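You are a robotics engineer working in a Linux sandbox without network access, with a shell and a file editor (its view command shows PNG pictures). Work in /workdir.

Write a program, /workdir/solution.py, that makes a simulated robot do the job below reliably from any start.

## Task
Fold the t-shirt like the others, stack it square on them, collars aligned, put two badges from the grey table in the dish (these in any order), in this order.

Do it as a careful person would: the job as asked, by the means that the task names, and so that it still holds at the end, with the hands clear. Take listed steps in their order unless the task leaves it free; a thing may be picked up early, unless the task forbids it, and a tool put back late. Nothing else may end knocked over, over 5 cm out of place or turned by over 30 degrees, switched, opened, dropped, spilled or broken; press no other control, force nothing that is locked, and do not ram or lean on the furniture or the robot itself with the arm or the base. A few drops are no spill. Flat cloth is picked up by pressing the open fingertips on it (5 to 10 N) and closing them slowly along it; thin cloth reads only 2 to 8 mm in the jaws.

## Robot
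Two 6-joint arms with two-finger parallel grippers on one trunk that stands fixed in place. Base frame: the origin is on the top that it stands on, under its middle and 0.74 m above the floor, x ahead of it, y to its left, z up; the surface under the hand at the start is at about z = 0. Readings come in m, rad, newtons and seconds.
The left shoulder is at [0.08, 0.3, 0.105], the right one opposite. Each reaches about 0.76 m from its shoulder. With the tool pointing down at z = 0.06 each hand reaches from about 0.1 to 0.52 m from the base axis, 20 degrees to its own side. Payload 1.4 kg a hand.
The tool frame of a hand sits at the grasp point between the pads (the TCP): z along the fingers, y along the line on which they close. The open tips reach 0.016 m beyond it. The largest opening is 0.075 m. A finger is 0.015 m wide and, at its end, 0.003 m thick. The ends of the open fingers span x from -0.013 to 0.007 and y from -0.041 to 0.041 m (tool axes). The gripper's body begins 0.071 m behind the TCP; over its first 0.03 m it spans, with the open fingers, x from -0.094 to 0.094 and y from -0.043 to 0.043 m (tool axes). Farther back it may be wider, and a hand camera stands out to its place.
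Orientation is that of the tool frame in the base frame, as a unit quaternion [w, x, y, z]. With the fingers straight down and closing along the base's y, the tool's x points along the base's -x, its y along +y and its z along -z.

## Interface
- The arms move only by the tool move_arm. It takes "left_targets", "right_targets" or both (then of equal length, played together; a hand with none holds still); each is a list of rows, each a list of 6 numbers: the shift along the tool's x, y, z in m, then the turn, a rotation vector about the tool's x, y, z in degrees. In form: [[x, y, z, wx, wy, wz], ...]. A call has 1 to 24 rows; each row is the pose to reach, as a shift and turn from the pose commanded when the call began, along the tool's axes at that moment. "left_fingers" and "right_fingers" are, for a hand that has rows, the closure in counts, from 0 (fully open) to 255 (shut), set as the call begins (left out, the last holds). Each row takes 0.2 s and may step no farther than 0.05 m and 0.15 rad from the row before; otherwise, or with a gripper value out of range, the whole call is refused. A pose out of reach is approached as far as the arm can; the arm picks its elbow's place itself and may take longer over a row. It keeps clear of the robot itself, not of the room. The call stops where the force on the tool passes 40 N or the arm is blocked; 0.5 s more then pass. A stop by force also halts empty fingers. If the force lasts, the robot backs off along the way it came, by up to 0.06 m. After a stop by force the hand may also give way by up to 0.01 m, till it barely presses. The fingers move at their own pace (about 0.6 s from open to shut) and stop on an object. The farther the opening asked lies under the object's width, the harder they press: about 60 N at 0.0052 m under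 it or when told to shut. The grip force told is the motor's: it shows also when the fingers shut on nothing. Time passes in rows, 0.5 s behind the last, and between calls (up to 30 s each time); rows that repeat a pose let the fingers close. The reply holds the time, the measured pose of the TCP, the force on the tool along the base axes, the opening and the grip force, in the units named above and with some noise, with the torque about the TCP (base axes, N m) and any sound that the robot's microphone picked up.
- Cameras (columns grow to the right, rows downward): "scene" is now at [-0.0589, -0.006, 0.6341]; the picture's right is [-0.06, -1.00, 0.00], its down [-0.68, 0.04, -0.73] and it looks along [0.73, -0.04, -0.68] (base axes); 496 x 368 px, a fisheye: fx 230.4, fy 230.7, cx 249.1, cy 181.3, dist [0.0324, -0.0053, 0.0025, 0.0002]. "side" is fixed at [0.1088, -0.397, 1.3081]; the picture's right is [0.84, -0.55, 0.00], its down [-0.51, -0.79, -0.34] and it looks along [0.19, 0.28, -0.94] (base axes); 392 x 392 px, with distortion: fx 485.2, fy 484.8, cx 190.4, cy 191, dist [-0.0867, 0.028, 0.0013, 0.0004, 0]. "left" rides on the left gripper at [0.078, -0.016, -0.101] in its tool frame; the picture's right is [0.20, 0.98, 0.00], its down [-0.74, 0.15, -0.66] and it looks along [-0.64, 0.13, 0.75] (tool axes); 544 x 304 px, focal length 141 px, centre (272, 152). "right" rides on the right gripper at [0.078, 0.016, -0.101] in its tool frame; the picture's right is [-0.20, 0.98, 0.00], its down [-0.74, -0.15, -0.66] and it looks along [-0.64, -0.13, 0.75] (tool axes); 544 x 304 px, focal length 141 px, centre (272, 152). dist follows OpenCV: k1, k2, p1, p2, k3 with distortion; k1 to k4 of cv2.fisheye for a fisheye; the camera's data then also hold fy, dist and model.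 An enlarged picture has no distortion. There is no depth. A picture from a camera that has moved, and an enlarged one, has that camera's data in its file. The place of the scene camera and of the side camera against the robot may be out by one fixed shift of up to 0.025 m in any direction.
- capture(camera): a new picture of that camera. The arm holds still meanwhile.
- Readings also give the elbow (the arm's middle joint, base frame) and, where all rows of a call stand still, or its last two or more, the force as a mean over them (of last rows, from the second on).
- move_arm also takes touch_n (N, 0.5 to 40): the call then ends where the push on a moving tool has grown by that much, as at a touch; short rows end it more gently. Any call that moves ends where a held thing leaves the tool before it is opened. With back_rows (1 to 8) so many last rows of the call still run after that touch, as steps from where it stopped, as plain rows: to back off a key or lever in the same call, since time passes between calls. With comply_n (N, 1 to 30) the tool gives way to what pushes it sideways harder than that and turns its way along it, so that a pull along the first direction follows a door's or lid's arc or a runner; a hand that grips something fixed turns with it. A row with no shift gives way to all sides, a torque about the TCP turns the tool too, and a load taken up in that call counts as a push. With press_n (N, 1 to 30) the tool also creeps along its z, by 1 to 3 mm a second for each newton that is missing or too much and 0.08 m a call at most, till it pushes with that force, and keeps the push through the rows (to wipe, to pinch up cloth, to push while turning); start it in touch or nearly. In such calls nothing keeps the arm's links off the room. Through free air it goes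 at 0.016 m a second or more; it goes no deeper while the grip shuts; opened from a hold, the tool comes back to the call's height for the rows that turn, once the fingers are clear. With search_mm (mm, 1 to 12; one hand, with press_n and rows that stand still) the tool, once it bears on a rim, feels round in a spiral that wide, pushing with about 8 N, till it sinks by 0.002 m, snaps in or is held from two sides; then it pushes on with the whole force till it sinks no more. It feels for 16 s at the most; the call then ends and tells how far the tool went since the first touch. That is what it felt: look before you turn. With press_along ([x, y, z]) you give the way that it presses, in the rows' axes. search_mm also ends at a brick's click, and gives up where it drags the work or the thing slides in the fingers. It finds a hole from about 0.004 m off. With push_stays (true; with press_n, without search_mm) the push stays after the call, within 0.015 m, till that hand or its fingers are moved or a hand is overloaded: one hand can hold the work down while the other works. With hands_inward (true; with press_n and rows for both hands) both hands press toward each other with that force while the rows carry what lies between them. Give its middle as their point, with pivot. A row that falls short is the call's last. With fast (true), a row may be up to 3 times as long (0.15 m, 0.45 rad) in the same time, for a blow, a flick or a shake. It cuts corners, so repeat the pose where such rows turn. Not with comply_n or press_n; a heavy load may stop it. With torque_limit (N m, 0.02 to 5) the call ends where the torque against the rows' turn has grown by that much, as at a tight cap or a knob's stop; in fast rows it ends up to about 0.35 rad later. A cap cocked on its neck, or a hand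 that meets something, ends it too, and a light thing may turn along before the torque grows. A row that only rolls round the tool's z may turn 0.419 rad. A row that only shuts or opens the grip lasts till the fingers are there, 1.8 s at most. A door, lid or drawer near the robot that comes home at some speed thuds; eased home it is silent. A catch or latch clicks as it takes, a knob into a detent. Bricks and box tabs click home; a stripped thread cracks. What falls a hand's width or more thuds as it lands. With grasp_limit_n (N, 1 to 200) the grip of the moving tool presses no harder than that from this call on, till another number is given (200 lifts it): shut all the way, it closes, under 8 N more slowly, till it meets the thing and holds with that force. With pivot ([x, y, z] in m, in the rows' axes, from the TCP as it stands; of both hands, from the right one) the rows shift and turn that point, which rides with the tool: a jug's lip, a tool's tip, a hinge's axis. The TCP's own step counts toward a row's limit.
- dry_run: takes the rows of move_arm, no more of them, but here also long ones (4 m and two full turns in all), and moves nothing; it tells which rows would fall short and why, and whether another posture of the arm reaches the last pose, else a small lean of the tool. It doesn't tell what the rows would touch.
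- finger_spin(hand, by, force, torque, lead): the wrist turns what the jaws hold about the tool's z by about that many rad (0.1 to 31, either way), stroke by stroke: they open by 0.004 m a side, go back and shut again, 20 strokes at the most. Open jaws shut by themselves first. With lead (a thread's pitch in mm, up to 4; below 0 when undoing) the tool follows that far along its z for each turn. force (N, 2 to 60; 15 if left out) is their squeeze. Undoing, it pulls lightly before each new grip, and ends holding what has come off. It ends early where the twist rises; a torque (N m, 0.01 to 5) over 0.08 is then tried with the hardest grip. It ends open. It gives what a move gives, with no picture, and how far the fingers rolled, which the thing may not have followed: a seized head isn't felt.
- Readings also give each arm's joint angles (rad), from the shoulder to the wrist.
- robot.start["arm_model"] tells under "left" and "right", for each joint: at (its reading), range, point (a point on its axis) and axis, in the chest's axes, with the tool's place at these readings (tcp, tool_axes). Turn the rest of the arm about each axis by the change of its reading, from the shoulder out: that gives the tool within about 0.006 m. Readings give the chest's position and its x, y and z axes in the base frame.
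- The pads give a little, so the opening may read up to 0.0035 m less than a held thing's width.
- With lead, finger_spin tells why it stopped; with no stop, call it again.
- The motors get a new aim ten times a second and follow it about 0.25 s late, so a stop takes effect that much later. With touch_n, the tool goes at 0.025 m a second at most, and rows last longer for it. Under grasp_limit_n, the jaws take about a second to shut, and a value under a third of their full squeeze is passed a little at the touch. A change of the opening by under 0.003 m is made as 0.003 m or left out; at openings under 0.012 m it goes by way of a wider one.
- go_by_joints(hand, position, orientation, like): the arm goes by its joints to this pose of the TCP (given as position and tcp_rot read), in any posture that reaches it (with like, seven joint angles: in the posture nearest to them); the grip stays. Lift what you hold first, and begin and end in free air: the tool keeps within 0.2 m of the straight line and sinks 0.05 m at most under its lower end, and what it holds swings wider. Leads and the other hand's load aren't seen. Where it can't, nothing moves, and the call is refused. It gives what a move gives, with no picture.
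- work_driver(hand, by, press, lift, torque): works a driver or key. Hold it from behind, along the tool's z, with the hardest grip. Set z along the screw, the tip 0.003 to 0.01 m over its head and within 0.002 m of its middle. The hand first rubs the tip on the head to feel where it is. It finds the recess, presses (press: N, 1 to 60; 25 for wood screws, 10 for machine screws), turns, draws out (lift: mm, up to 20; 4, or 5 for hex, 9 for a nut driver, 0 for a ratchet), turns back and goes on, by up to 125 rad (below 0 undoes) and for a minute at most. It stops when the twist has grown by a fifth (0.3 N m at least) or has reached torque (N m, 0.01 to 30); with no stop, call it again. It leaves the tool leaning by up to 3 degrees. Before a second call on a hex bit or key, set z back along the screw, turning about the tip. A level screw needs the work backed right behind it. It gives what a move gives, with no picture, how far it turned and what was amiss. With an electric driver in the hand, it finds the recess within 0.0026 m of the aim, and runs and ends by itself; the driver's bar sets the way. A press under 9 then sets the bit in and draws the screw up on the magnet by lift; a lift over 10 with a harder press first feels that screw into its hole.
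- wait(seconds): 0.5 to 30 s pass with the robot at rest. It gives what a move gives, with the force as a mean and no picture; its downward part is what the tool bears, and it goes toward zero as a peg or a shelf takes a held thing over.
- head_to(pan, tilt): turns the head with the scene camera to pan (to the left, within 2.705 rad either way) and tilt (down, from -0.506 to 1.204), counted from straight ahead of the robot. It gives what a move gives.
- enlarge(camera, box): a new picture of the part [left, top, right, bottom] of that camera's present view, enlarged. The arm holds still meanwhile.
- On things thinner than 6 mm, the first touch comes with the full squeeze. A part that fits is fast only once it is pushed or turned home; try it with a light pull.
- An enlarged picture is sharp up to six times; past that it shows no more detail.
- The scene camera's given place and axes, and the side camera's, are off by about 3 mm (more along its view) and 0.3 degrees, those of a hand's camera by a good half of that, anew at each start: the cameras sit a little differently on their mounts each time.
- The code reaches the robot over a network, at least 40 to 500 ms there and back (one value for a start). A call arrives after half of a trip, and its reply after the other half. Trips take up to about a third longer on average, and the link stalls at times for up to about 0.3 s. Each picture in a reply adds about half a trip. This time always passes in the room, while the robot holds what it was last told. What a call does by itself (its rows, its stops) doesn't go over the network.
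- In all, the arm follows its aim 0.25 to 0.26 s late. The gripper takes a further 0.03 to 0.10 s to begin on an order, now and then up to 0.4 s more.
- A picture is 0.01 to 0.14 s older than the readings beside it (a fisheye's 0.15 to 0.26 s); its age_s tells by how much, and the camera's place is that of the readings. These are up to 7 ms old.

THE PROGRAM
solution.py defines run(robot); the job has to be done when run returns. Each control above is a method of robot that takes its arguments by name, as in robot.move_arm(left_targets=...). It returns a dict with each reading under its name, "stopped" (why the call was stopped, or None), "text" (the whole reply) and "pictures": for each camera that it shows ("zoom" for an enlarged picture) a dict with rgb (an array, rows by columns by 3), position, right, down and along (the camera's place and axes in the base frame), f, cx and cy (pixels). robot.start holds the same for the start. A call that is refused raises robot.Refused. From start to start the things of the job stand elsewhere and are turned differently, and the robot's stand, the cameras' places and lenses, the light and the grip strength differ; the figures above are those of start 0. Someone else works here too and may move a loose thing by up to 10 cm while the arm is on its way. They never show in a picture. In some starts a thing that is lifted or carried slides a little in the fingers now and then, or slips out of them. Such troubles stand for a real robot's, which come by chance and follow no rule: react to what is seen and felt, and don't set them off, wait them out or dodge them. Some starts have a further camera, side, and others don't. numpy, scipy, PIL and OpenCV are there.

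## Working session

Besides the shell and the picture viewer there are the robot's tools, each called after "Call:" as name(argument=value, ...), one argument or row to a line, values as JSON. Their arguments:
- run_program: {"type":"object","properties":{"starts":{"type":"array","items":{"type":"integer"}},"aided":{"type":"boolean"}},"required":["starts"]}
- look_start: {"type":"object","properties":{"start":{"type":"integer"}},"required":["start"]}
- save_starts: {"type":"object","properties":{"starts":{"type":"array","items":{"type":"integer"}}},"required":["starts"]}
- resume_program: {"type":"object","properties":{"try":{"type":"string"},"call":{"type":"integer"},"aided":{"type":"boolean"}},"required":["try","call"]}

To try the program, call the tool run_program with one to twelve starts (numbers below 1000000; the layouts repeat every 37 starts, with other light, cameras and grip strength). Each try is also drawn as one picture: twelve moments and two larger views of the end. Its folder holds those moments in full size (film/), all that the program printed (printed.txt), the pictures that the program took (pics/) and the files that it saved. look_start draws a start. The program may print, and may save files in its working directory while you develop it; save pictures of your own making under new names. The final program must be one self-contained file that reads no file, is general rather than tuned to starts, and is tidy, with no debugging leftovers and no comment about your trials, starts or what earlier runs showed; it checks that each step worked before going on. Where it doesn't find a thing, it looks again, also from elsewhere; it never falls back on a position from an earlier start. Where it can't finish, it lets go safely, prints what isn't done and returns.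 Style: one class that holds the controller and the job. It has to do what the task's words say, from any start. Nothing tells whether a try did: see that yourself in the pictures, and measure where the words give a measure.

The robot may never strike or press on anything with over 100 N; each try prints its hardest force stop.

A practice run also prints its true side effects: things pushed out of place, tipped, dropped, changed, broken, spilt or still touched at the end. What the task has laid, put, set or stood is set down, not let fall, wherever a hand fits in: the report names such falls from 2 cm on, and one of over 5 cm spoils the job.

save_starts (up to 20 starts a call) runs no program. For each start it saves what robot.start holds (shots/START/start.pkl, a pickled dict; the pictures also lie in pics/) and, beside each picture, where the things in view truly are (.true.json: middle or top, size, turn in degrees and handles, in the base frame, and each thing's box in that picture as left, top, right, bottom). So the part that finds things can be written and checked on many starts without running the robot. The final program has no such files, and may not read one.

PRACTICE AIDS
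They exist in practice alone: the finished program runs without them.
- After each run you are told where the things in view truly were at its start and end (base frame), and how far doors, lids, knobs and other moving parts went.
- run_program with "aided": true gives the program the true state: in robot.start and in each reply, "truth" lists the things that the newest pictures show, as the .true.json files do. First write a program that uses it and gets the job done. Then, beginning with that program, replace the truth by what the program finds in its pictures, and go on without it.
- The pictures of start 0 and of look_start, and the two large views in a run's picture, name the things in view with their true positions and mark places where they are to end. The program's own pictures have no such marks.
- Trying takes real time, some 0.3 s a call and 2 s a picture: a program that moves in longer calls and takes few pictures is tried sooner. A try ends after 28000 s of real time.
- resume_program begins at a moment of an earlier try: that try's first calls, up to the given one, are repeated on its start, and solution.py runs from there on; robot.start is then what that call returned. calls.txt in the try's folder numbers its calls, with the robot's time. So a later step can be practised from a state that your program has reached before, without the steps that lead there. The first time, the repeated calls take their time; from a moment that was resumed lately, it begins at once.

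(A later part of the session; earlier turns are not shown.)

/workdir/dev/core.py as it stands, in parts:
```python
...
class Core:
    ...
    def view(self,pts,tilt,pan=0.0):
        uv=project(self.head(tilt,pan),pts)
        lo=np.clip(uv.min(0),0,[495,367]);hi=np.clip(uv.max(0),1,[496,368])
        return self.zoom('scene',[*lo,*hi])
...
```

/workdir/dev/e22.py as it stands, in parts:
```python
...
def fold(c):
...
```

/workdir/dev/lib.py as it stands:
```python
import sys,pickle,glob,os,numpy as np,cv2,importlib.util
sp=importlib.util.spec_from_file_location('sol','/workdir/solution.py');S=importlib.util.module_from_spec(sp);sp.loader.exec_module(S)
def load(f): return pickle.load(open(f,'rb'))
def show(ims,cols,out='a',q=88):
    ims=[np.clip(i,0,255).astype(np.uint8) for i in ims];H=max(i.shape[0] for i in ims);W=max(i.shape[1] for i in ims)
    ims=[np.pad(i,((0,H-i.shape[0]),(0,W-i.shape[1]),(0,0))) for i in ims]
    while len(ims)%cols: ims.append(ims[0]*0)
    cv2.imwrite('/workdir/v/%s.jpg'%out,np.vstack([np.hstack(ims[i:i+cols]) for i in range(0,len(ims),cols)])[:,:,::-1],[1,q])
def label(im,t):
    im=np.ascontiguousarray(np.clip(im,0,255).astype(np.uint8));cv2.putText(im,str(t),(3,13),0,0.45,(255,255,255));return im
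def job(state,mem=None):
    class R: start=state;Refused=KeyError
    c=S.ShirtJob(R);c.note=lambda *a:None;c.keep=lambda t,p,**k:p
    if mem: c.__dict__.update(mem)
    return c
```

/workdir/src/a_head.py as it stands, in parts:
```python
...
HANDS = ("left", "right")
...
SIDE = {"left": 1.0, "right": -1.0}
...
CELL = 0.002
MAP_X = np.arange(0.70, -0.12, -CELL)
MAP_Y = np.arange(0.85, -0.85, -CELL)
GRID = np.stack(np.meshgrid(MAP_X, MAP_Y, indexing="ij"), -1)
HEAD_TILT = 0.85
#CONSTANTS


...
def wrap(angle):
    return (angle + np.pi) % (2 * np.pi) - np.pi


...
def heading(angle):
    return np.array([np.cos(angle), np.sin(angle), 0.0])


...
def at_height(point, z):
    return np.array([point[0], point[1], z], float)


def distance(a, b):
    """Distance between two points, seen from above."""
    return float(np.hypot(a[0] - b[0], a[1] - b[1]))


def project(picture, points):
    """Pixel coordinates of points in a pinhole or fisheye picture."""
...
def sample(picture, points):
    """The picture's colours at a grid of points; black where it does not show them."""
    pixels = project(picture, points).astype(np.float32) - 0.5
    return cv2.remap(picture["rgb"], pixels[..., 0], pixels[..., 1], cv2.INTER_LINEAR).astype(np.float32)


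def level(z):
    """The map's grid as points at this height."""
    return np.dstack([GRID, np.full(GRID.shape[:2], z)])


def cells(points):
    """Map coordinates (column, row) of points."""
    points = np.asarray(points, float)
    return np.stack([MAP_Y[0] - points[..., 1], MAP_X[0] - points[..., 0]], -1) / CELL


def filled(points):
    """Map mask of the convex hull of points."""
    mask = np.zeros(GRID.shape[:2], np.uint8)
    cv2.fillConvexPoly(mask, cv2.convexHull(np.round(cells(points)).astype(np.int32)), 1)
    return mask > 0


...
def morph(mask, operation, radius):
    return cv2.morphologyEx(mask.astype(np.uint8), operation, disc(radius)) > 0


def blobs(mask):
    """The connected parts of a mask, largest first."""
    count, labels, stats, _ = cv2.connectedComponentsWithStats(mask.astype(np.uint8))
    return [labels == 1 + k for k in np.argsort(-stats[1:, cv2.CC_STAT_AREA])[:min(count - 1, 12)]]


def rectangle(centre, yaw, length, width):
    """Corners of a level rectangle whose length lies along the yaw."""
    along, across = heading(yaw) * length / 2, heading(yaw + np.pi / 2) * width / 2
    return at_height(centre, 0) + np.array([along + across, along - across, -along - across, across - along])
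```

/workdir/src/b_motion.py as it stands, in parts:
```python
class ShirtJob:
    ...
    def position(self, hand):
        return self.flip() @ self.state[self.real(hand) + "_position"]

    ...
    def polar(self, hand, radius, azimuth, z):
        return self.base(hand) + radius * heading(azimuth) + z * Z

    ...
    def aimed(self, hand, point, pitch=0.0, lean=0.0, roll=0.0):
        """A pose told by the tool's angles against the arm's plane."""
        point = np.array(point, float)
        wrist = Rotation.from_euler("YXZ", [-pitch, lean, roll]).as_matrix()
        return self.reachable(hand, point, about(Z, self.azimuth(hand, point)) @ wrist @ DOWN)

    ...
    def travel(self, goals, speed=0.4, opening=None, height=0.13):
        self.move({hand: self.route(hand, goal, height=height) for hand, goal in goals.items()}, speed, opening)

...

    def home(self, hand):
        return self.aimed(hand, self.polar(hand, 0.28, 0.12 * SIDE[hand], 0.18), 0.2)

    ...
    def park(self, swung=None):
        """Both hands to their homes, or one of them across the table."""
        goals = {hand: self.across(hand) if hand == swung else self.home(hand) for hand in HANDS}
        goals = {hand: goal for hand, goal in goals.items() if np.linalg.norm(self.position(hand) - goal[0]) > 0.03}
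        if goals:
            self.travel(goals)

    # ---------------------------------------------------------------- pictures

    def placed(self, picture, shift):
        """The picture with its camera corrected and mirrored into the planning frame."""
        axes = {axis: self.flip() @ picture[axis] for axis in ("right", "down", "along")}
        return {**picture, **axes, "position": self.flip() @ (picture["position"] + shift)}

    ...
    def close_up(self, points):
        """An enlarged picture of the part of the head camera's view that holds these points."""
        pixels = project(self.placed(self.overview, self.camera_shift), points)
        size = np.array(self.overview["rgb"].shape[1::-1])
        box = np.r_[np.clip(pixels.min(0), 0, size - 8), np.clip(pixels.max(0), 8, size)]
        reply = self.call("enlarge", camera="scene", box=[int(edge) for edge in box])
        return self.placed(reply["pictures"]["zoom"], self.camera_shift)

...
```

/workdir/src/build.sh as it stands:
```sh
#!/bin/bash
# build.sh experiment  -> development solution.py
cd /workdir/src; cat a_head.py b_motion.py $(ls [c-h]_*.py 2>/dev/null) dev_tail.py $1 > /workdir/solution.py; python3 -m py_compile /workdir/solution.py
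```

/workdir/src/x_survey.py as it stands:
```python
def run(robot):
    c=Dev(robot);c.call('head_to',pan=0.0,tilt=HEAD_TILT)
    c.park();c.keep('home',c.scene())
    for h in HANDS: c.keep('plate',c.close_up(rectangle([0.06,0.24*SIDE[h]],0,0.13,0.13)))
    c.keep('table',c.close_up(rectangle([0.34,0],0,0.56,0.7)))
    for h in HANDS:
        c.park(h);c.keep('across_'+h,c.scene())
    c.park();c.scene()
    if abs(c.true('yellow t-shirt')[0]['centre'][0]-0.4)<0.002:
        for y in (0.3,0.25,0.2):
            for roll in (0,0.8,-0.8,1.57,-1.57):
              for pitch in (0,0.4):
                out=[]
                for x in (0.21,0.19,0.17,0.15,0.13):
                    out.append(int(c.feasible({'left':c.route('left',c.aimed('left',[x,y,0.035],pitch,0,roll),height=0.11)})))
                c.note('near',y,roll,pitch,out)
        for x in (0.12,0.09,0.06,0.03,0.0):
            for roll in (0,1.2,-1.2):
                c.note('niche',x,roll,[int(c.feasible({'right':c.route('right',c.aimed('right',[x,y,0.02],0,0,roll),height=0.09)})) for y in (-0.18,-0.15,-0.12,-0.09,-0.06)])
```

View /workdir/v/a.jpg

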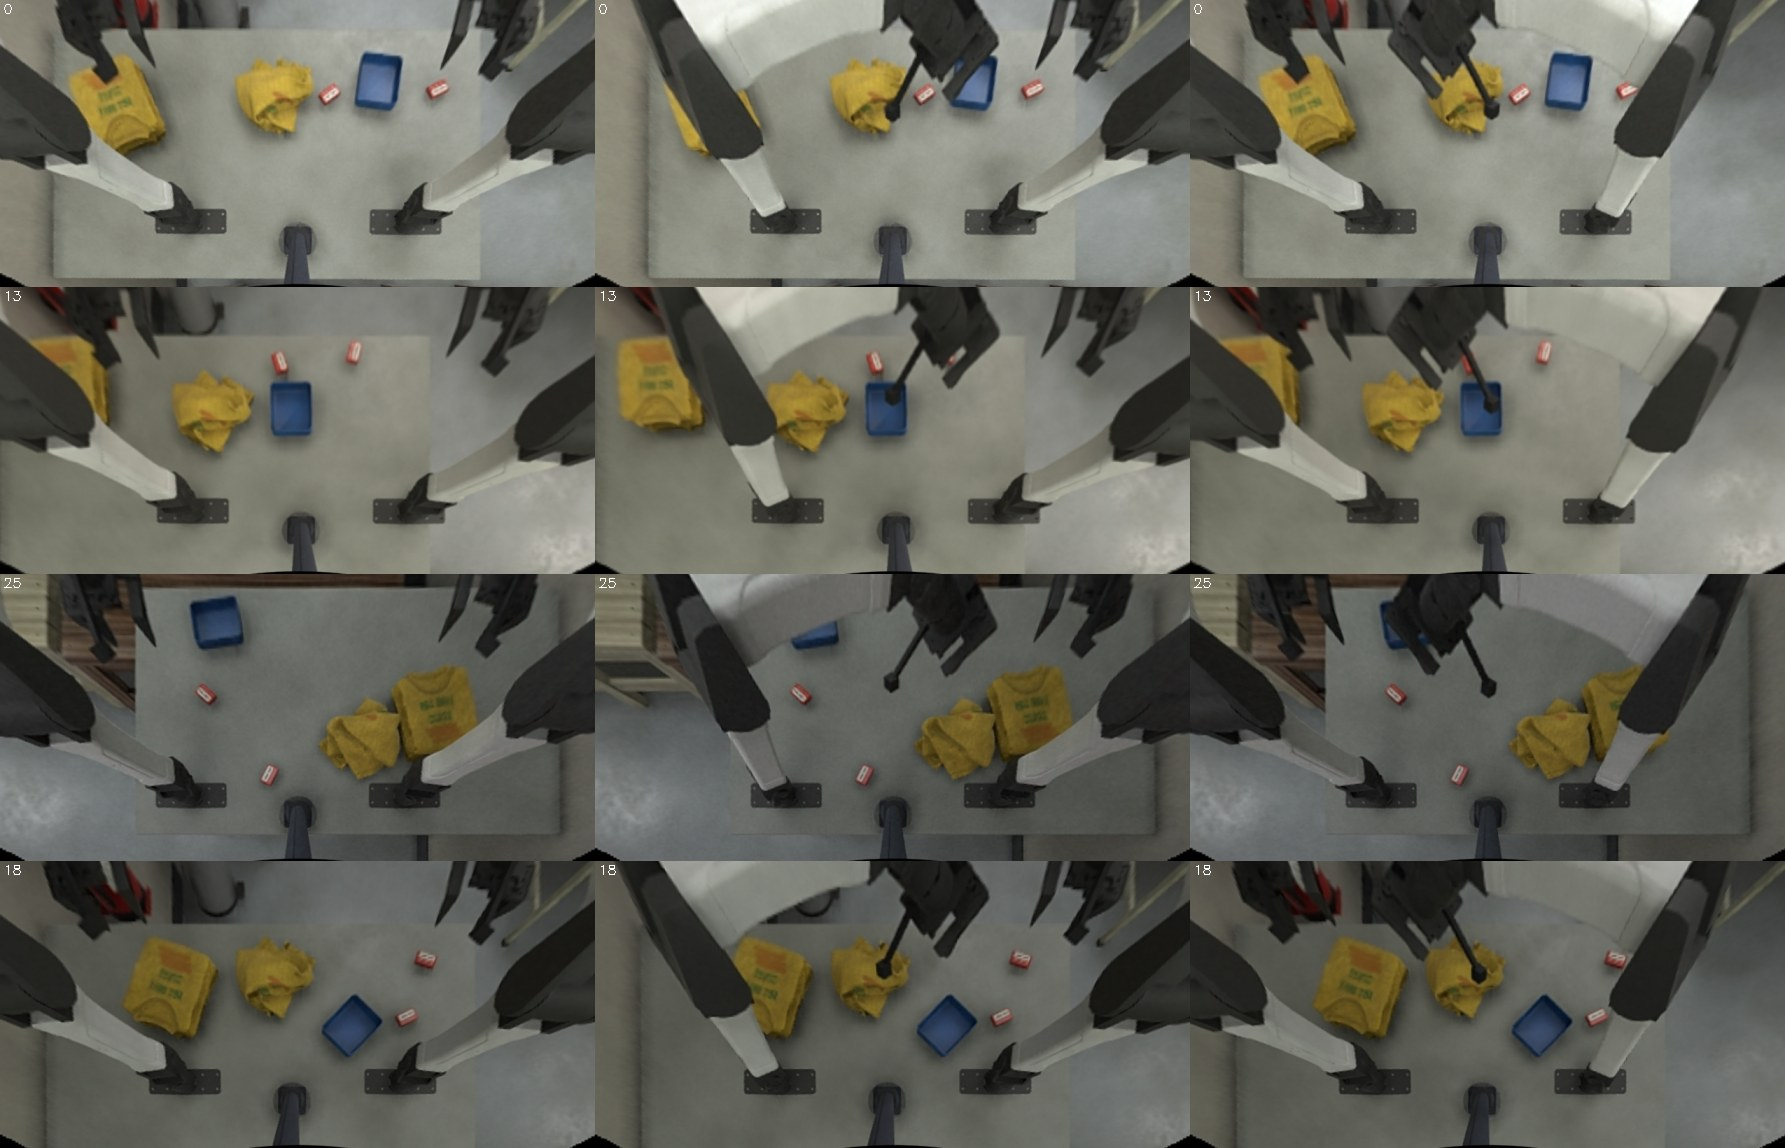

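View /workdir/v/b.jpg

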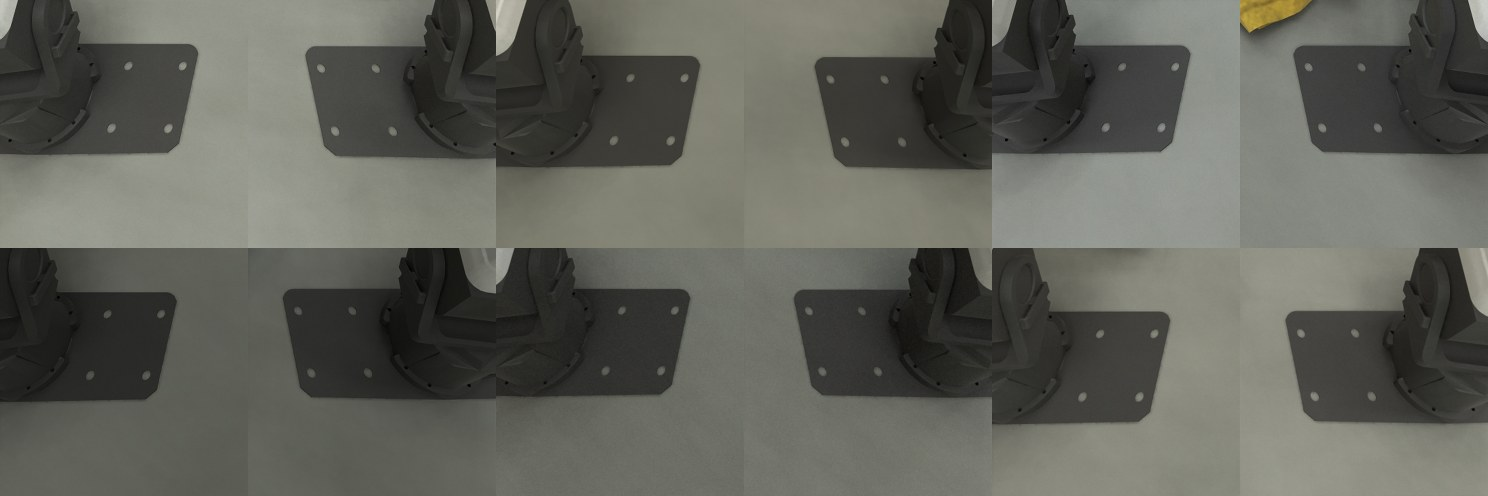

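```bash
cd /workdir/src; python3 - <<'E'
import re
s=open('a_head.py').read()
s=s.replace('#CONSTANTS\n','''PLATE_HOLES = (0.06, 0.2275)    # middle of the four bolt holes at the inner end of an arm's foot plate

# Length, width and height of the rigid things.
PILE = (0.229, 0.189, 0.062)
DISH = (0.13, 0.11, 0.03)
BADGE = (0.054, 0.034, 0.016)

# Where the hands wait (radius, azimuth, height, pitch), to leave other parts of the table in view.
FRONT, ASIDE, ACROSS = (0.28, 0.12, 0.18, 0.2), (0.28, 0.9, 0.18, 0.2), (0.48, -1.0, 0.17, 0.7)
#CONSTANTS
''')
s+='''
def colours(picture, points):
    """Masks of cloth, its print, red and blue at a grid of points, judged against the table's grey."""
    rgb = sample(picture, points)
    plain = (rgb.min(-1) > 0.7 * rgb.max(-1)) & (rgb.min(-1) > 45)
    grey = np.median(rgb[plain], axis=0) if plain.sum() > 100 else np.full(3, 120.0)
    red, green, blue = np.moveaxis((rgb + 4) / (grey + 4), -1, 0)
    cloth = (blue < 0.6 * green) & (green > 0.2)
    return {"cloth": cloth,
            "print": cloth & (red > 0.35) & ((green < 0.7 * red) | (green > 1.03 * red)),
            "red": (red > 1.5 * green) & (red > 1.5 * blue) & (blue > 0.62 * green) & (red > 0.4),
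            "blue": (blue > 1.4 * red) & (blue > 1.15 * green) & (blue > 0.2)}


def solid(mask, radius):
    """The mask with its specks taken out and its cracks and holes filled."""
    return morph(ndimage.binary_fill_holes(morph(mask, cv2.MORPH_CLOSE, radius)), cv2.MORPH_OPEN, 0.004)


def seen_on_table(camera, points):
    """Where raised points appear on a map of the table."""
    return camera + (points - camera) * camera[2] / (camera[2] - points[..., 2:])


def box_shadow(camera, pose, size, margin=0.0):
    """Map mask of what a box at (x, y, yaw) covers, seen from the camera."""
    corners = rectangle(pose, pose[2], size[0] + 2 * margin, size[1] + 2 * margin)
    return filled(np.r_[corners, seen_on_table(camera, corners + size[2] * Z)])


def fit_box(mask, camera, size, seeds):
    """The (x, y, yaw) at which a box's outline follows the mask's best, and the share that does."""
    inside = mask.astype(np.uint8)
    depth = CELL * (cv2.distanceTransform(inside, cv2.DIST_L2, 5) - cv2.distanceTransform(1 - inside, cv2.DIST_L2, 5))
    shares = np.linspace(0.14, 0.86, 10)[:, None]

    def misfit(pose):
        corners = rectangle(pose, pose[2], *size[:2])
        outline = []
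        for start, end in zip(corners, np.roll(corners, -1, 0)):
            middle = (start + end) / 2
            faces_camera = (camera - middle) @ (middle - at_height(pose, 0)) > 0
            edge = start + (end - start) * shares
            outline.append(edge if faces_camera else seen_on_table(camera, edge + size[2] * Z))
        return ndimage.map_coordinates(depth, cells(np.concatenate(outline)).T[::-1], order=1, mode="nearest")

    fits = [optimize.least_squares(misfit, [*seed[:2], yaw], loss="cauchy", f_scale=0.005, x_scale=[1, 1, 10],
                                   max_nfev=25) for seed in seeds for yaw in np.arange(4) * np.pi / 4]
    best = min(fits, key=lambda fit: fit.cost)
    return best.x, float(np.mean(np.abs(best.fun) < 0.004 + 0.02 * size[0]))


def first_edge(rgb):
    """Index of the first row at which a straight edge runs across most of a strip of the map."""
    smooth = np.log(cv2.blur(rgb, (9, 3)) + 10)
    change = np.linalg.norm(np.median(smooth[4:] - smooth[:-4], axis=1), axis=-1)
    colour = np.abs(np.median(np.diff(smooth[4:] - smooth[:-4], axis=-1).sum(-1), axis=1))
    strength = change + 2 * colour
    first = np.argmax(strength > min(0.06, 0.6 * strength.max()))
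    return first + np.argmax(strength[first:first + 6]) + 2

'''
open('a_head.py','w').write(s)
s=open('b_motion.py').read()
i=s.index('    def home(self');j=s.index('    # ---------------------------------------------------------------- pictures')
s=s[:i]+'''    def park(self, left=FRONT, right=ASIDE):
        """Both hands to their waiting places."""
        goals = {hand: self.aimed(hand, self.polar(hand, radius, azimuth * SIDE[hand], z), pitch)
                 for hand, (radius, azimuth, z, pitch) in zip(HANDS, (left, right))}
        goals = {hand: goal for hand, goal in goals.items() if np.linalg.norm(self.position(hand) - goal[0]) > 0.03}
        if goals:
            self.travel(goals)

'''+s[j:]
open('b_motion.py','w').write(s)
E
cat > c_vision.py <<'E'

    def calibrate(self):
        """Find the head camera's shift from the bolt holes in the arms' foot plates."""
        pictures, pixels, places = [], [], []
        for side in (1, -1):
            place = np.array([PLATE_HOLES[0], side * PLATE_HOLES[1], 0.0])
            picture = self.close_up(rectangle(place, 0, 0.14, 0.14))
            grey = cv2.GaussianBlur(cv2.cvtColor(picture["rgb"], cv2.COLOR_RGB2GRAY), (0, 0), 1.5)
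            bright = grey > np.mean(np.percentile(grey, [15, 60]))
            _, _, stats, centres = cv2.connectedComponentsWithStats(bright.astype(np.uint8))
            holes = [centre for (_, _, width, height, area), centre in zip(stats, centres)
                     if 40 < area < 500 and area > 0.6 * width * height and 0.6 < width / height < 1.6]
            if len(holes) == 4:
                pictures.append(picture)
                pixels.append(np.mean(holes, axis=0) + 0.5)
                places.append(place)

        def misfit(shift):
            errors = [project(picture, place - shift) - pixel for picture, pixel, place in zip(pictures, pixels, places)]
            return np.concatenate([*errors, 100 * shift])

        self.camera_shift = self.camera_shift + optimize.least_squares(misfit, np.zeros(3)).x

    def find_table(self, picture):
        """The table's far edge and its two ends."""
        rgb = sample(picture, level(0))
        rows = np.nonzero(MAP_X > 0.44)[0][::-1]
        self.table_far = MAP_X[rows[first_edge(rgb[rows][:, np.abs(MAP_Y) < 0.33])]]
        band = rgb[((MAP_X > -0.03) & (MAP_X < 0.015)) | ((MAP_X > 0.22) & (MAP_X < 0.42))].transpose(1, 0, 2)
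        ends = []
        for side in (1, -1):
            columns = np.nonzero(side * MAP_Y > 0.3)[0][::-side]
            ends.append(MAP_Y[columns[first_edge(band[columns])]])
        self.table_left, self.table_right = ends

    def find_pile(self, masks, camera):
        """The pile's (x, y, yaw), with the yaw pointing from the collar to the fold."""
        cloth = solid(masks["cloth"], 0.004) & (GRID[..., 0] < self.table_far + 0.08)
        depth = cv2.distanceTransform(cloth.astype(np.uint8), cv2.DIST_L2, 5) * CELL
        seeds = []
        while depth.max() > 0.05 and len(seeds) < 4:
            peak = GRID[np.unravel_index(np.argmax(depth), depth.shape)]
            seeds.append(camera[:2] + (peak - camera[:2]) * (1 - PILE[2] / 2 / camera[2]))
            depth[np.linalg.norm(GRID - peak, axis=-1) < 0.1] = 0
        if not seeds:
            return None, 0.0
        pose, quality = fit_box(cloth, camera, PILE, seeds)
        top = seen_on_table(camera, rectangle(pose, pose[2], 0.9 * PILE[0], 0.7 * PILE[1]) + PILE[2] * Z)
        marks = masks["print"] & filled(top)
        if marks.any() and (GRID[marks].mean(0) - top.mean(0)[:2]) @ heading(pose[2])[:2] < 0:
            pose[2] += np.pi
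        return np.array([*pose[:2], wrap(pose[2])]), quality

    def find_boxes(self, mask, camera, size):
        """Poses of the things of this size and colour on the table, the clearest first."""
        on_table = ((GRID[..., 0] < self.table_far + 0.03) & (GRID[..., 1] < self.table_left)
                    & (GRID[..., 1] > self.table_right - 0.05))
        found = []
        for blob in blobs(solid(mask & on_table, 0.01)):
            if 0.5 < blob.sum() * CELL ** 2 / (size[0] * size[1]) < 3.5:
                seed = camera[:2] + (GRID[blob].mean(0) - camera[:2]) * (1 - size[2] / 2 / camera[2])
                found.append(fit_box(blob, camera, size, [seed]))
        return [pose for pose, quality in sorted(found, key=lambda fit: -fit[1]) if quality > 0.6]
E
./build.sh x_survey.py; cd ..; cat > dev/t_rigid.py <<'E'
import sys,time;sys.path.insert(0,'/workdir/dev')
from lib import *
np.set_printoptions(precision=3,suppress=True,linewidth=200)
def err(p,t,off=0,per=180): return '(%3.0f %3.0f %3.0f)'%(*(1000*(p[:2]-t['centre'][:2])),(np.degrees(p[2])-t['yaw']-off+per/2)%per-per/2)
for d in sorted(glob.glob('/workdir/runs/029_*')):
    K=[load(f) for f in sorted(glob.glob(d+'/k*.pkl'))];c=job(K[0][1]);it=iter([K[1][0],K[2][0]]);c.close_up=lambda p:next(it);c.calibrate()
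    P=[c.placed(K[i][0],c.camera_shift) for i in (0,4,5)];c.find_table(P[0]);t0=time.time()
    M=[S.colours(p,S.level(0)) for p in P];m={k:M[0][k]|M[1][k]|M[2][k] for k in M[0]};cam=P[0]['position']
    T={}
    for k in K:
        for t in k[1]['truth']: T[t['name'],tuple(t.get('centre',[0]))]=t
    tr=lambda n,p:min([t for t in T.values() if t['name']==n],key=lambda t:S.distance(t['centre'],p)-5*t['centre'][2])
    p,q=c.find_pile(m,cam);out='pile %s %.2f'%(err(p,tr('folded yellow t-shirt',p),-90,360),q)
    for n,col,sz in(('dish','blue',S.DISH),('badge','red',S.BADGE)): out+=' %s '%n[0]+''.join(err(p,tr(n,p)) for p in c.find_boxes(m[col],cam,sz))
    print(d[-7:],(c.camera_shift*1000).round(),'%.2f %.2f %.2f'%(c.table_far,c.table_left,c.table_right),out,'%.1f'%(time.time()-t0))
E
python3 dev/t_rigid.py
```

```text
_start0 [ -3.   1. -19.] 0.59 0.36 -0.50 pile ( -5  -9 -52) 0.35 d ( -4   1   4) b  0.4
_start1 [  8.   8. -21.] 0.54 0.31 -0.36 pile ( 14   3 -11) 0.30 d (  1   1  -2) b  0.5
start13 [  4.   9. -23.] 0.54 0.34 -0.35 pile (  8  -3 -47) 0.30 d ( -1   0  -0) b  0.5
start18 [ -5. -14. -21.] 0.50 0.31 -0.50 pile (  1  -4 -20) 0.45 d (  1   0  -1) b  0.5
_start2 [ -8.  -3. -16.] 0.46 0.46 -0.57 pile ( -7 -35  89) 0.60 d ( -1   5  -2) b  0.5
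start21 [ -4.  -6. -21.] 0.64 0.36 -0.30 pile ( -0 -11  -6) 0.45 d ( -1  -3   2) b  0.5
start25 [ -4.   0. -15.] 0.64 0.45 -0.40 pile (-13  21 -29) 0.47 d ( -6  -2   5) b (  1  -1  -5) 0.5
start27 [  6.   5. -21.] 0.59 0.45 -0.59 pile ( 13 -15  98) 0.60 d ( -0   3   4) b  0.5
start30 [  9. -10. -20.] 0.54 0.34 -0.36 pile (  2 -20 -21) 0.30 d ( -1   2  -4) b (  0   0   6)( -1  -0  -1) 0.5
start31 [ 14.  -4. -20.] 0.54 0.31 -0.45 pile (-11 -14   8) 0.47 d ( -1   1  -1) b ( -2   1  -5) 0.5
start36 [ -2.  -8. -16.] 0.59 0.36 -0.50 pile (  9  -8 -24) 0.47 d ( -5   3  -2) b  0.4
_start9 [-12.   3. -18.] 0.59 0.48 -0.40 pile ( -6  -7 -24) 0.47 d  b  0.4
```

```bash
cd /workdir; cat > dev/t2.py <<'E'
import sys,time;sys.path.insert(0,'/workdir/dev')
from lib import *
ims=[]
for s in (0,2,9,21):
    d='/workdir/runs/029_start%d'%s
    K=[load(f) for f in sorted(glob.glob(d+'/k*.pkl'))];c=job(K[0][1]);it=iter([K[1][0],K[2][0]]);c.close_up=lambda p:next(it);c.calibrate()
    P=[c.placed(K[i][0],c.camera_shift) for i in (0,4,5)];c.find_table(P[0])
    M=[S.colours(p,S.level(0)) for p in P];m={k:M[0][k]|M[1][k]|M[2][k] for k in M[0]};cam=P[0]['position']
    im=S.sample(P[0],S.level(0));v=im*0.3;v[m['cloth']]=(200,200,0);v[m['print']]=(0,200,0);v[m['red']]=(255,0,0);v[m['blue']]=(0,0,255)
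    t=max([t for t in K[0][1]['truth'] if t['name'].startswith('folded')],key=lambda t:t['centre'][2])
    b=S.box_shadow(cam,[*t['centre'][:2],np.radians(t['yaw']-90)],S.PILE);e=b&~S.morph(b,cv2.MORPH_ERODE,0.002);im[e]=255;v[e]=255
    ims+=[im,v]
show(ims,2)
E
python3 dev/t2.py
```

```text
(no output)
```

View /workdir/v/a.jpg

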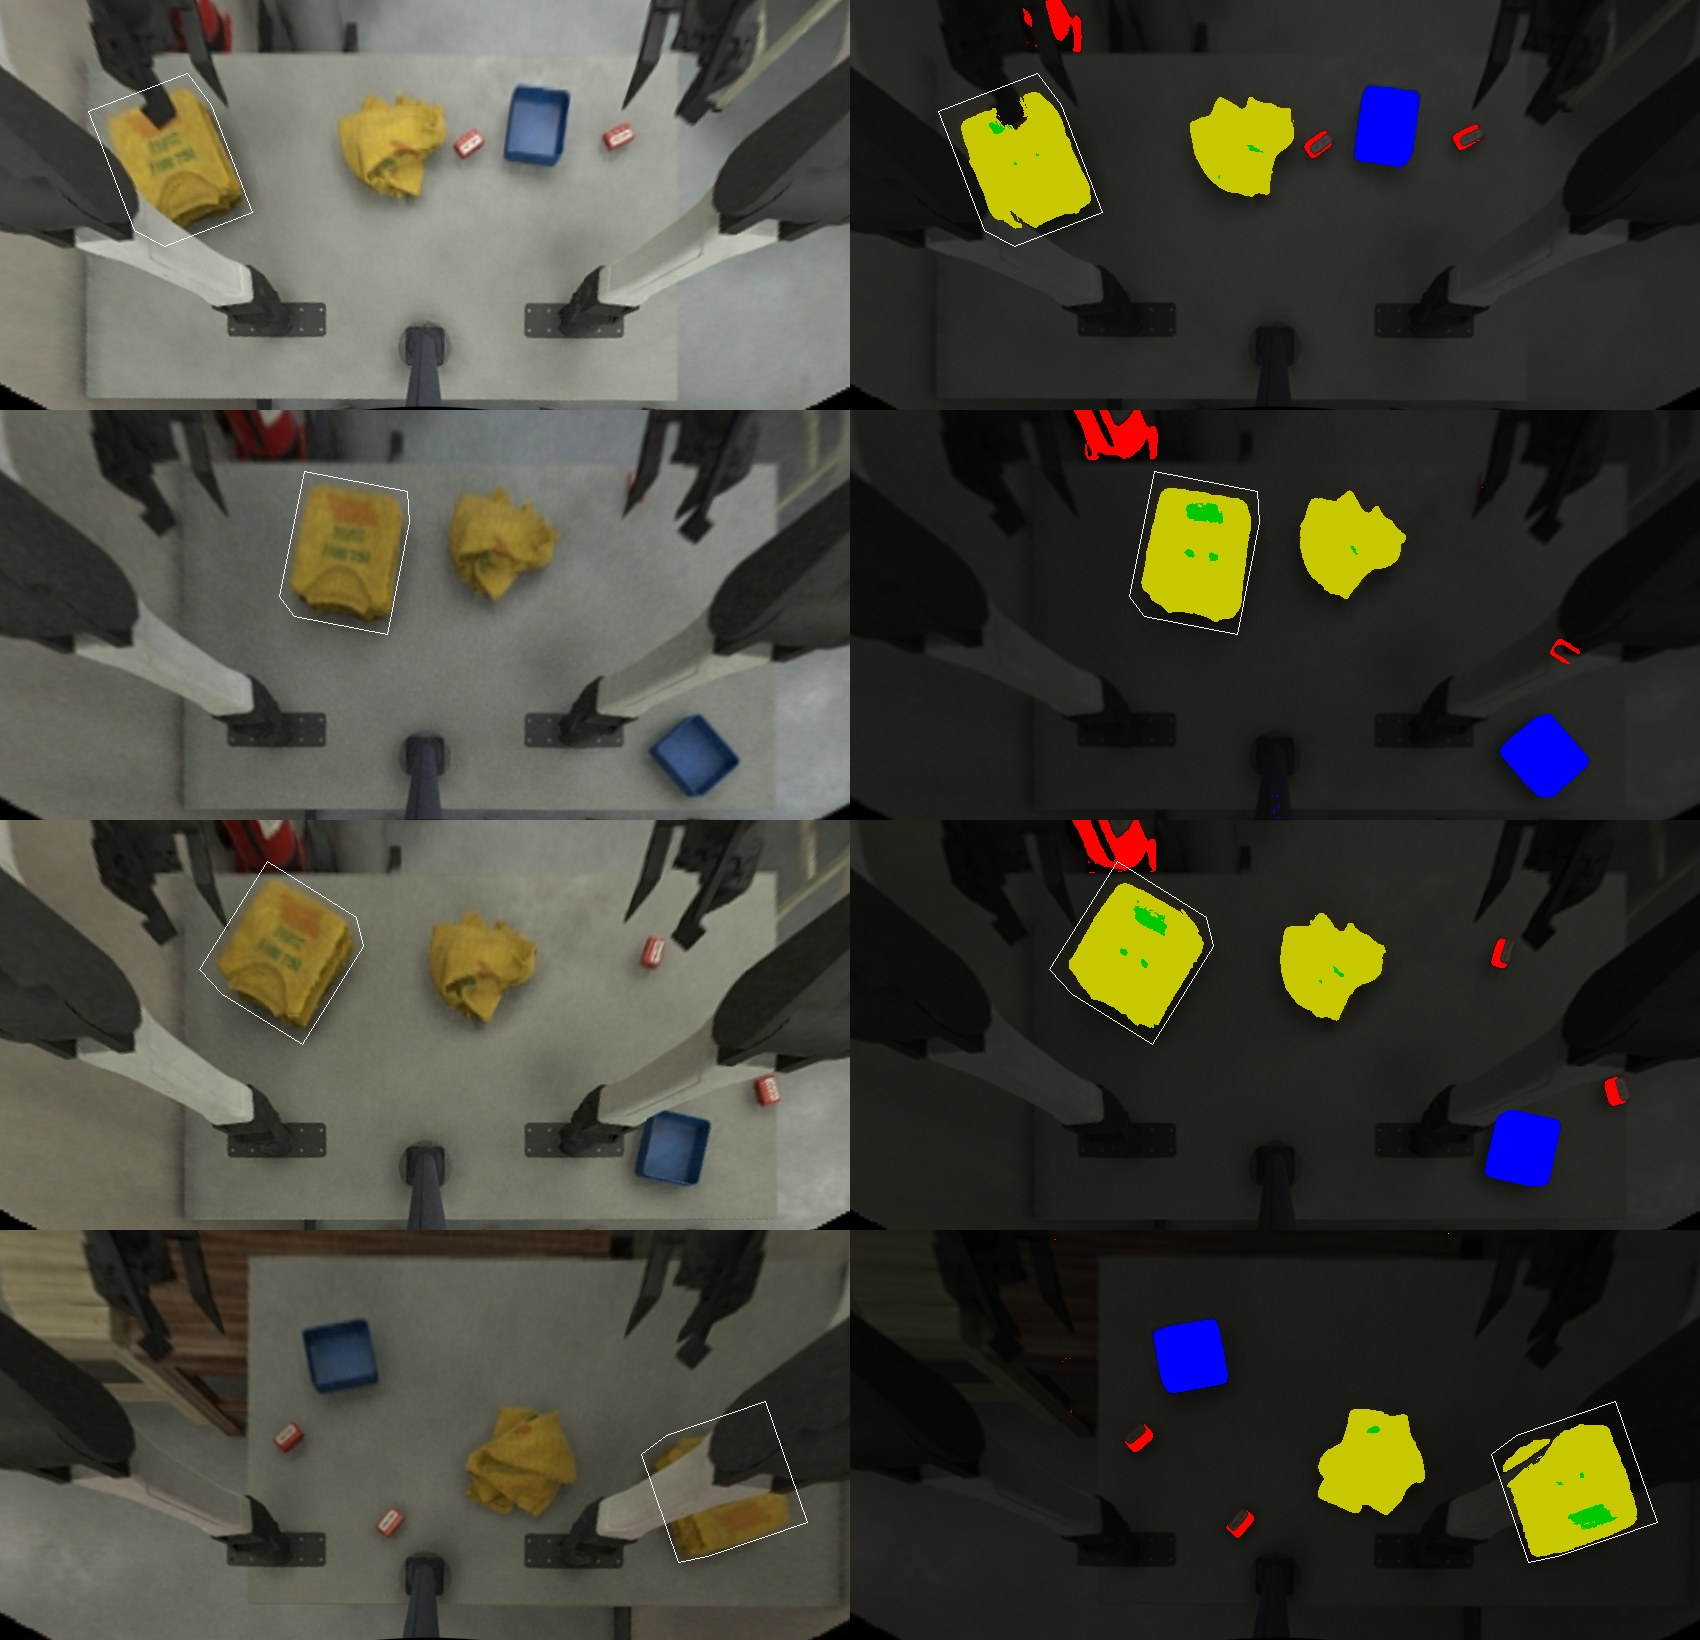

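```bash
cd /workdir/src; python3 - <<'E'
s=open('a_head.py').read()
s=s.replace('(0.06, 0.2275)','(0.06, 0.229)').replace('PILE = (0.229, 0.189, 0.062)','PILE = (0.208, 0.170, 0.062)')
s=s.replace('(red > 1.5 * green) & (red > 1.5 * blue) & (blue > 0.62 * green) & (red > 0.4)','(red > 1.22 * green) & (red > 1.22 * blue) & (blue > 0.75 * green) & (red > 0.5)')
s=s.replace('((green < 0.7 * red) | (green > 1.03 * red))','((green < 0.7 * red) | (green > 0.98 * red))')
i=s.index('def first_edge');s=s[:i]+'''def first_edge(rgb, ignored):
    """Index of the first row at which a straight edge runs across most of a strip of the map."""
    smooth = np.log(cv2.blur(rgb, (9, 3)) + 10)
    steps = np.where(ignored[2:-2, :, None], np.nan, smooth[4:] - smooth[:-4])
    steps[:, 0] = 0
    tint = steps[..., 2] - steps[..., 0]
    strength = np.abs(np.nanmedian(steps.mean(-1), axis=1)) + 3 * np.abs(np.nanmedian(tint, axis=1))
    first = np.argmax(strength > min(0.07, 0.6 * strength.max()))
    return first + np.argmax(strength[first:first + 8]) + 2

'''
open('a_head.py','w').write(s)
s=open('c_vision.py').read()
i=s.index('        rgb = sample(picture, level(0))');j=s.index('    def find_pile')
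s=s[:i]+'''        rgb, masks = sample(picture, level(0)), colours(picture, level(0))
        ignored = morph(masks["cloth"] | masks["blue"], cv2.MORPH_DILATE, 0.02)
        rows, span = np.nonzero(MAP_X > 0.44)[0][::-1], np.abs(MAP_Y) < 0.35
        self.table_far = MAP_X[rows[first_edge(rgb[rows][:, span], ignored[rows][:, span])]]
        span = (MAP_X > -0.04) & (MAP_X < self.table_far)
        ends = []
        for side in (1, -1):
            columns = np.nonzero(side * MAP_Y > 0.3)[0][::-side]
            ends.append(MAP_Y[columns[first_edge(rgb[span][:, columns].swapaxes(0, 1), ignored[span][:, columns].T)]])
        self.table_left, self.table_right = ends

'''+s[j:]
s=s.replace('''        for blob in blobs(solid(mask & on_table, 0.01)):
''','''        for blob in blobs(morph(mask & on_table, cv2.MORPH_CLOSE, 0.01)):
            blob = filled(GRID[blob])
''')
open('c_vision.py','w').write(s)
E
./build.sh x_survey.py; cd ..; python3 dev/t_rigid.py
```

```text
_start0 [ -4.   1. -15.] 0.60 0.68 -0.51 pile (-10  -8   4) 0.57 d ( -1  -0   2) b (  1   0  -1)( -0  -0  -2) 0.6
_start1 [  7.   8. -17.] 0.55 0.83 -0.36 pile ( -1 -13   1) 0.68 d (  2  -0  -0) b (  0  -0   0)( -0  -2 -14) 0.5
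start13 [  4.   9. -19.] 0.55 0.83 -0.36 pile (  2  -5 -11) 0.45 d (  1   0  -1) b (  1   1  11)(  1   5  18) 0.5
start18 [ -6. -15. -17.] 0.50 0.69 -0.51 pile ( -0  -1  -3) 0.70 d (  1   0  -1) b (  2  -0   6)( -2  -1 -17) 0.4
_start2 [ -9.  -3. -12.] 0.60 0.49 -0.71 pile ( -8  -1   1) 0.72 d ( -1   1  -1) b ( -0  -0  -5) 0.4
start21 [ -4.  -6. -17.] 0.65 0.36 -0.83 pile (-10   6   3) 0.72 d (  3  -2   1) b (  1   1  -1)(  3  -0   5) 0.5
start25 [ -5.   0. -11.] 0.64 0.46 -0.73 pile (-11   4  -5) 0.55 d ( -2   0  -4) b (  1   1   3)(  1  -0   1) 0.5
start27 [  5.   5. -17.] 0.60 0.48 -0.71 pile (  6   4   3) 0.75 d ( -0   0   3) b ( -0   1  46) 0.4
start30 [  9. -10. -16.] 0.55 0.83 -0.36 pile (  3  -9 -12) 0.60 d (  1   1   1) b (  1  -0  -1)(  1  -0  -2) 0.5
start31 [ 13.  -4. -16.] 0.55 0.74 -0.45 pile ( -2  -6  -1) 0.72 d (  0  -1  -0) b (  0  -0   3)( -2  -0  -3) 0.6
start36 [ -3.  -8. -12.] 0.60 0.68 -0.50 pile ( -2  -8  -1) 0.70 d ( -1   1   1) b ( -0  -2  10)(  0   0   9) 0.5
_start9 [-13.   3. -14.] 0.60 0.48 -0.71 pile ( -6  -3   2) 0.53 d (  0  -1  -1) b (  2   3  29)(  3  -1 -13) 0.5
```

```bash
cd /workdir; cat > dev/t2.py <<'E'
import sys,time;sys.path.insert(0,'/workdir/dev')
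from lib import *
ims=[]
for s in (2,27,9,18):
    d='/workdir/runs/029_start%d'%s
    K=[load(f) for f in sorted(glob.glob(d+'/k*.pkl'))];c=job(K[0][1]);it=iter([K[1][0],K[2][0]]);c.close_up=lambda p:next(it);c.calibrate()
    p=c.placed(K[3][0],c.camera_shift)
    t=max([t for t in K[0][1]['truth'] if t['name'].startswith('folded')],key=lambda t:t['centre'][2]);a=np.radians(t['yaw']-90)
    u,v=np.meshgrid(np.arange(0.17,-0.17,-0.0008),np.arange(0.16,-0.16,-0.0008),indexing='ij')
    G=S.at_height(t['centre'],0.058)+u[...,None]*S.heading(a)+v[...,None]*S.heading(a+np.pi/2)
    im=S.sample(p,G);im[(np.abs(np.abs(u)-0.1145)<0.0004)|(np.abs(np.abs(v)-0.0945)<0.0004)]=255
    ims.append(im)
show(ims,4)
E
python3 dev/t2.py
```

```text
(no output)
```

View /workdir/v/a.jpg

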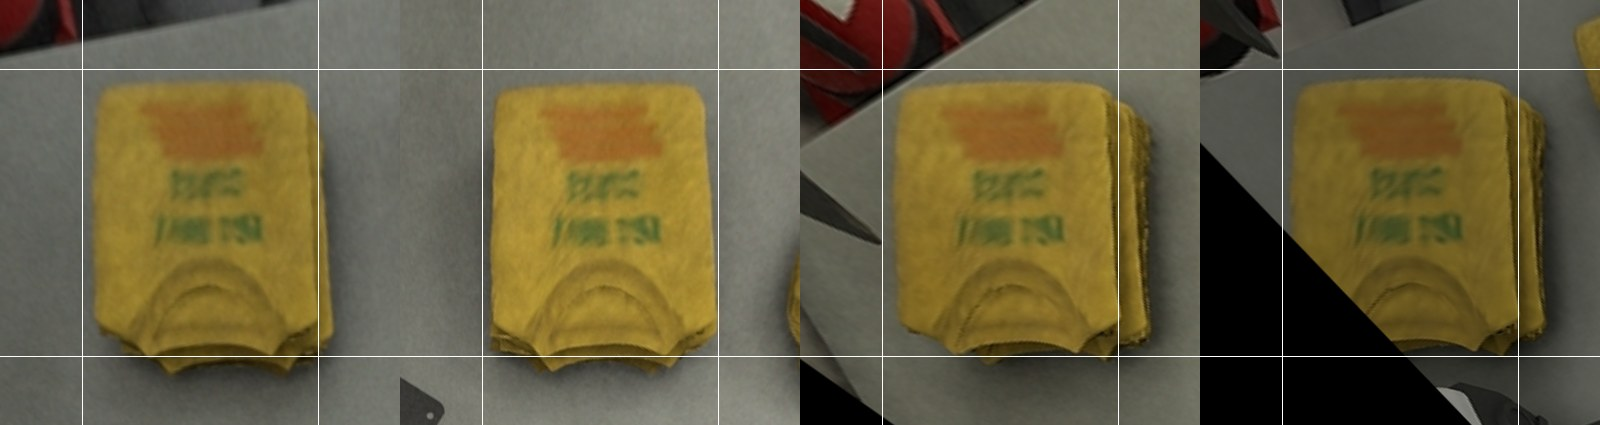

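```bash
cd /workdir; for s in 0 14 23 28; do cut -d']' -f2- runs/028_start$s/log.txt | grep -v '^ [sk] own' | cut -c1-210; done
```

```text
 start [([0.348, 0.476], 109.0), ([0.345, 0.471], 112.0), ([0.349, 0.475], 111.0)] l p[0.3988, 0.2973, 0.1321] f[0.9, 0.1, 0.2] gap0.0750 g0.1
 variant 0
 pressed [([0.348, 0.476], 109.0), ([0.345, 0.471], 112.0), ([0.349, 0.475], 111.0)] l p[0.3484, 0.4752, 0.0767] f[1.9, 0.9, 2.7] gap0.0750 g0.0
 dragged [([0.324, 0.529], 109.0), ([0.32, 0.525], 111.0), ([0.323, 0.531], 110.0)] l p[0.32, 0.5426, 0.0752] f[-2.6, -5.7, 5.6] gap0.0748 g0.0
 turned [([0.324, 0.529], 109.0), ([0.32, 0.525], 111.0), ([0.323, 0.531], 110.0)] l p[0.3278, 0.5512, 0.0746] f[3.5, -0.6, 9.4] gap0.0748 g0.1
 left [([0.324, 0.529], 109.0), ([0.32, 0.525], 111.0), ([0.323, 0.531], 110.0)] l p[0.3237, 0.549, 0.1323] f[-4.9, -5.4, -2.0] gap0.0750 g0.0
 start [([0.259, 0.525], 96.0), ([0.254, 0.518], 99.0), ([0.261, 0.529], 98.0)] l p[0.3987, 0.2971, 0.1326] f[-0.4, -0.4, -0.3] gap0.0750 g0.1
 variant 3
 down [([0.259, 0.525], 96.0), ([0.254, 0.518], 99.0), ([0.261, 0.529], 98.0)] l p[0.2416, 0.656, 0.0262] f[-3.9, -5.9, 0.4] gap0.0750 g0.0
 pushed [([0.27, 0.499], 101.0), ([0.266, 0.494], 103.0), ([0.271, 0.505], 102.0)] l p[0.2526, 0.6022, 0.021] f[0.8, 4.1, -0.4] gap0.0750 g0.0
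 pushed [([0.284, 0.42], 103.0), ([0.28, 0.416], 105.0), ([0.286, 0.424], 104.0)] l p[0.2642, 0.5203, 0.0252] f[1.8, 4.9, 0.3] gap0.0750 g0.0
 left [([0.284, 0.42], 103.0), ([0.28, 0.416], 105.0), ([0.286, 0.424], 104.0)] l p[0.2574, 0.5387, 0.1233] f[0.9, 0.3, -2.1] gap0.0750 g0.2
 start [([0.332, 0.513], 82.0), ([0.325, 0.506], 85.0), ([0.331, 0.506], 83.0)] l p[0.3988, 0.2974, 0.132] f[-0.6, -0.6, 0.0] gap0.0749 g0.1
 variant 2
 stopped: stopped in row 14 (left hand): the arm was blocked (forearm on something outside); the commanded pose is now the measured one
 SHORT left 0.132 ['the left forearm leant on something, up to 37 N', 'hardest press of base, trunk or arm so far: 31 N']
 down [([0.332, 0.513], 82.0), ([0.325, 0.506], 85.0), ([0.331, 0.506], 83.0)] l p[0.3432, 0.6024, 0.1519] f[-3.5, -7.8, -4.5] gap0.0749 g0.1
 stopped: stopped in row 3 (left hand): the arm was blocked (forearm on something outside); the commanded pose is now the measured one
 SHORT left 0.116 ['the left forearm leant on something, up to 13 N', 'hardest press of base, trunk or arm so far: 31 N']
 pushed [([0.332, 0.513], 82.0), ([0.325, 0.506], 85.0), ([0.331, 0.506], 83.0)] l p[0.345, 0.6033, 0.136] f[0.6, 0.0, 0.3] gap0.0749 g0.1
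 stopped: stopped in row 7 (left hand): the force on the tool passed its limit at 69 N (the readings are from after the stop); the commanded pose is now the measured one
 SHORT left 0.081 ['hardest press of base, trunk or arm so far: 31 N', 'stops so far: 3, the hardest at 69 N']
 pushed [([0.332, 0.514], 82.0), ([0.325, 0.506], 85.0), ([0.331, 0.505], 84.0)] l p[0.3385, 0.5524, 0.0819] f[-2.9, -3.5, 5.1] gap0.0749 g0.0
 stopped: stopped in row 3 (left hand): the force on the tool passed its limit at 45 N (the readings are from after the stop); the commanded pose is now the measured one
 SHORT left 0.057 ['hardest press of base, trunk or arm so far: 31 N', 'stops so far: 4, the hardest at 69 N']
 left [([0.332, 0.514], 82.0), ([0.325, 0.506], 85.0), ([0.331, 0.505], 84.0)] l p[0.3383, 0.5524, 0.0808] f[-3.2, -1.9, 8.6] gap0.0749 g0.0
 start [([0.341, 0.493], 83.0), ([0.335, 0.485], 86.0), ([0.341, 0.486], 84.0)] l p[0.3977, 0.297, 0.1354] f[0.1, -0.4, 0.4] gap0.0750 g0.1
 variant 1
 pressed [([0.341, 0.493], 83.0), ([0.335, 0.485], 86.0), ([0.341, 0.487], 84.0)] l p[0.3409, 0.4866, 0.0738] f[0.3, 0.0, 6.9] gap0.0748 g0.1
 dragged [([0.344, 0.534], 83.0), ([0.338, 0.526], 86.0), ([0.341, 0.553], 85.0)] l p[0.3412, 0.5551, 0.0735] f[-1.3, -6.8, 9.8] gap0.0746 g0.1
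 turned [([0.344, 0.534], 83.0), ([0.338, 0.526], 86.0), ([0.341, 0.554], 85.0)] l p[0.3526, 0.5593, 0.073] f[1.2, -6.7, 12.0] gap0.0744 g0.1
 left [([0.344, 0.534], 83.0), ([0.338, 0.527], 86.0), ([0.341, 0.554], 85.0)] l p[0.3524, 0.5634, 0.1236] f[-1.9, -0.5, -1.6] gap0.0750 g0.0
```

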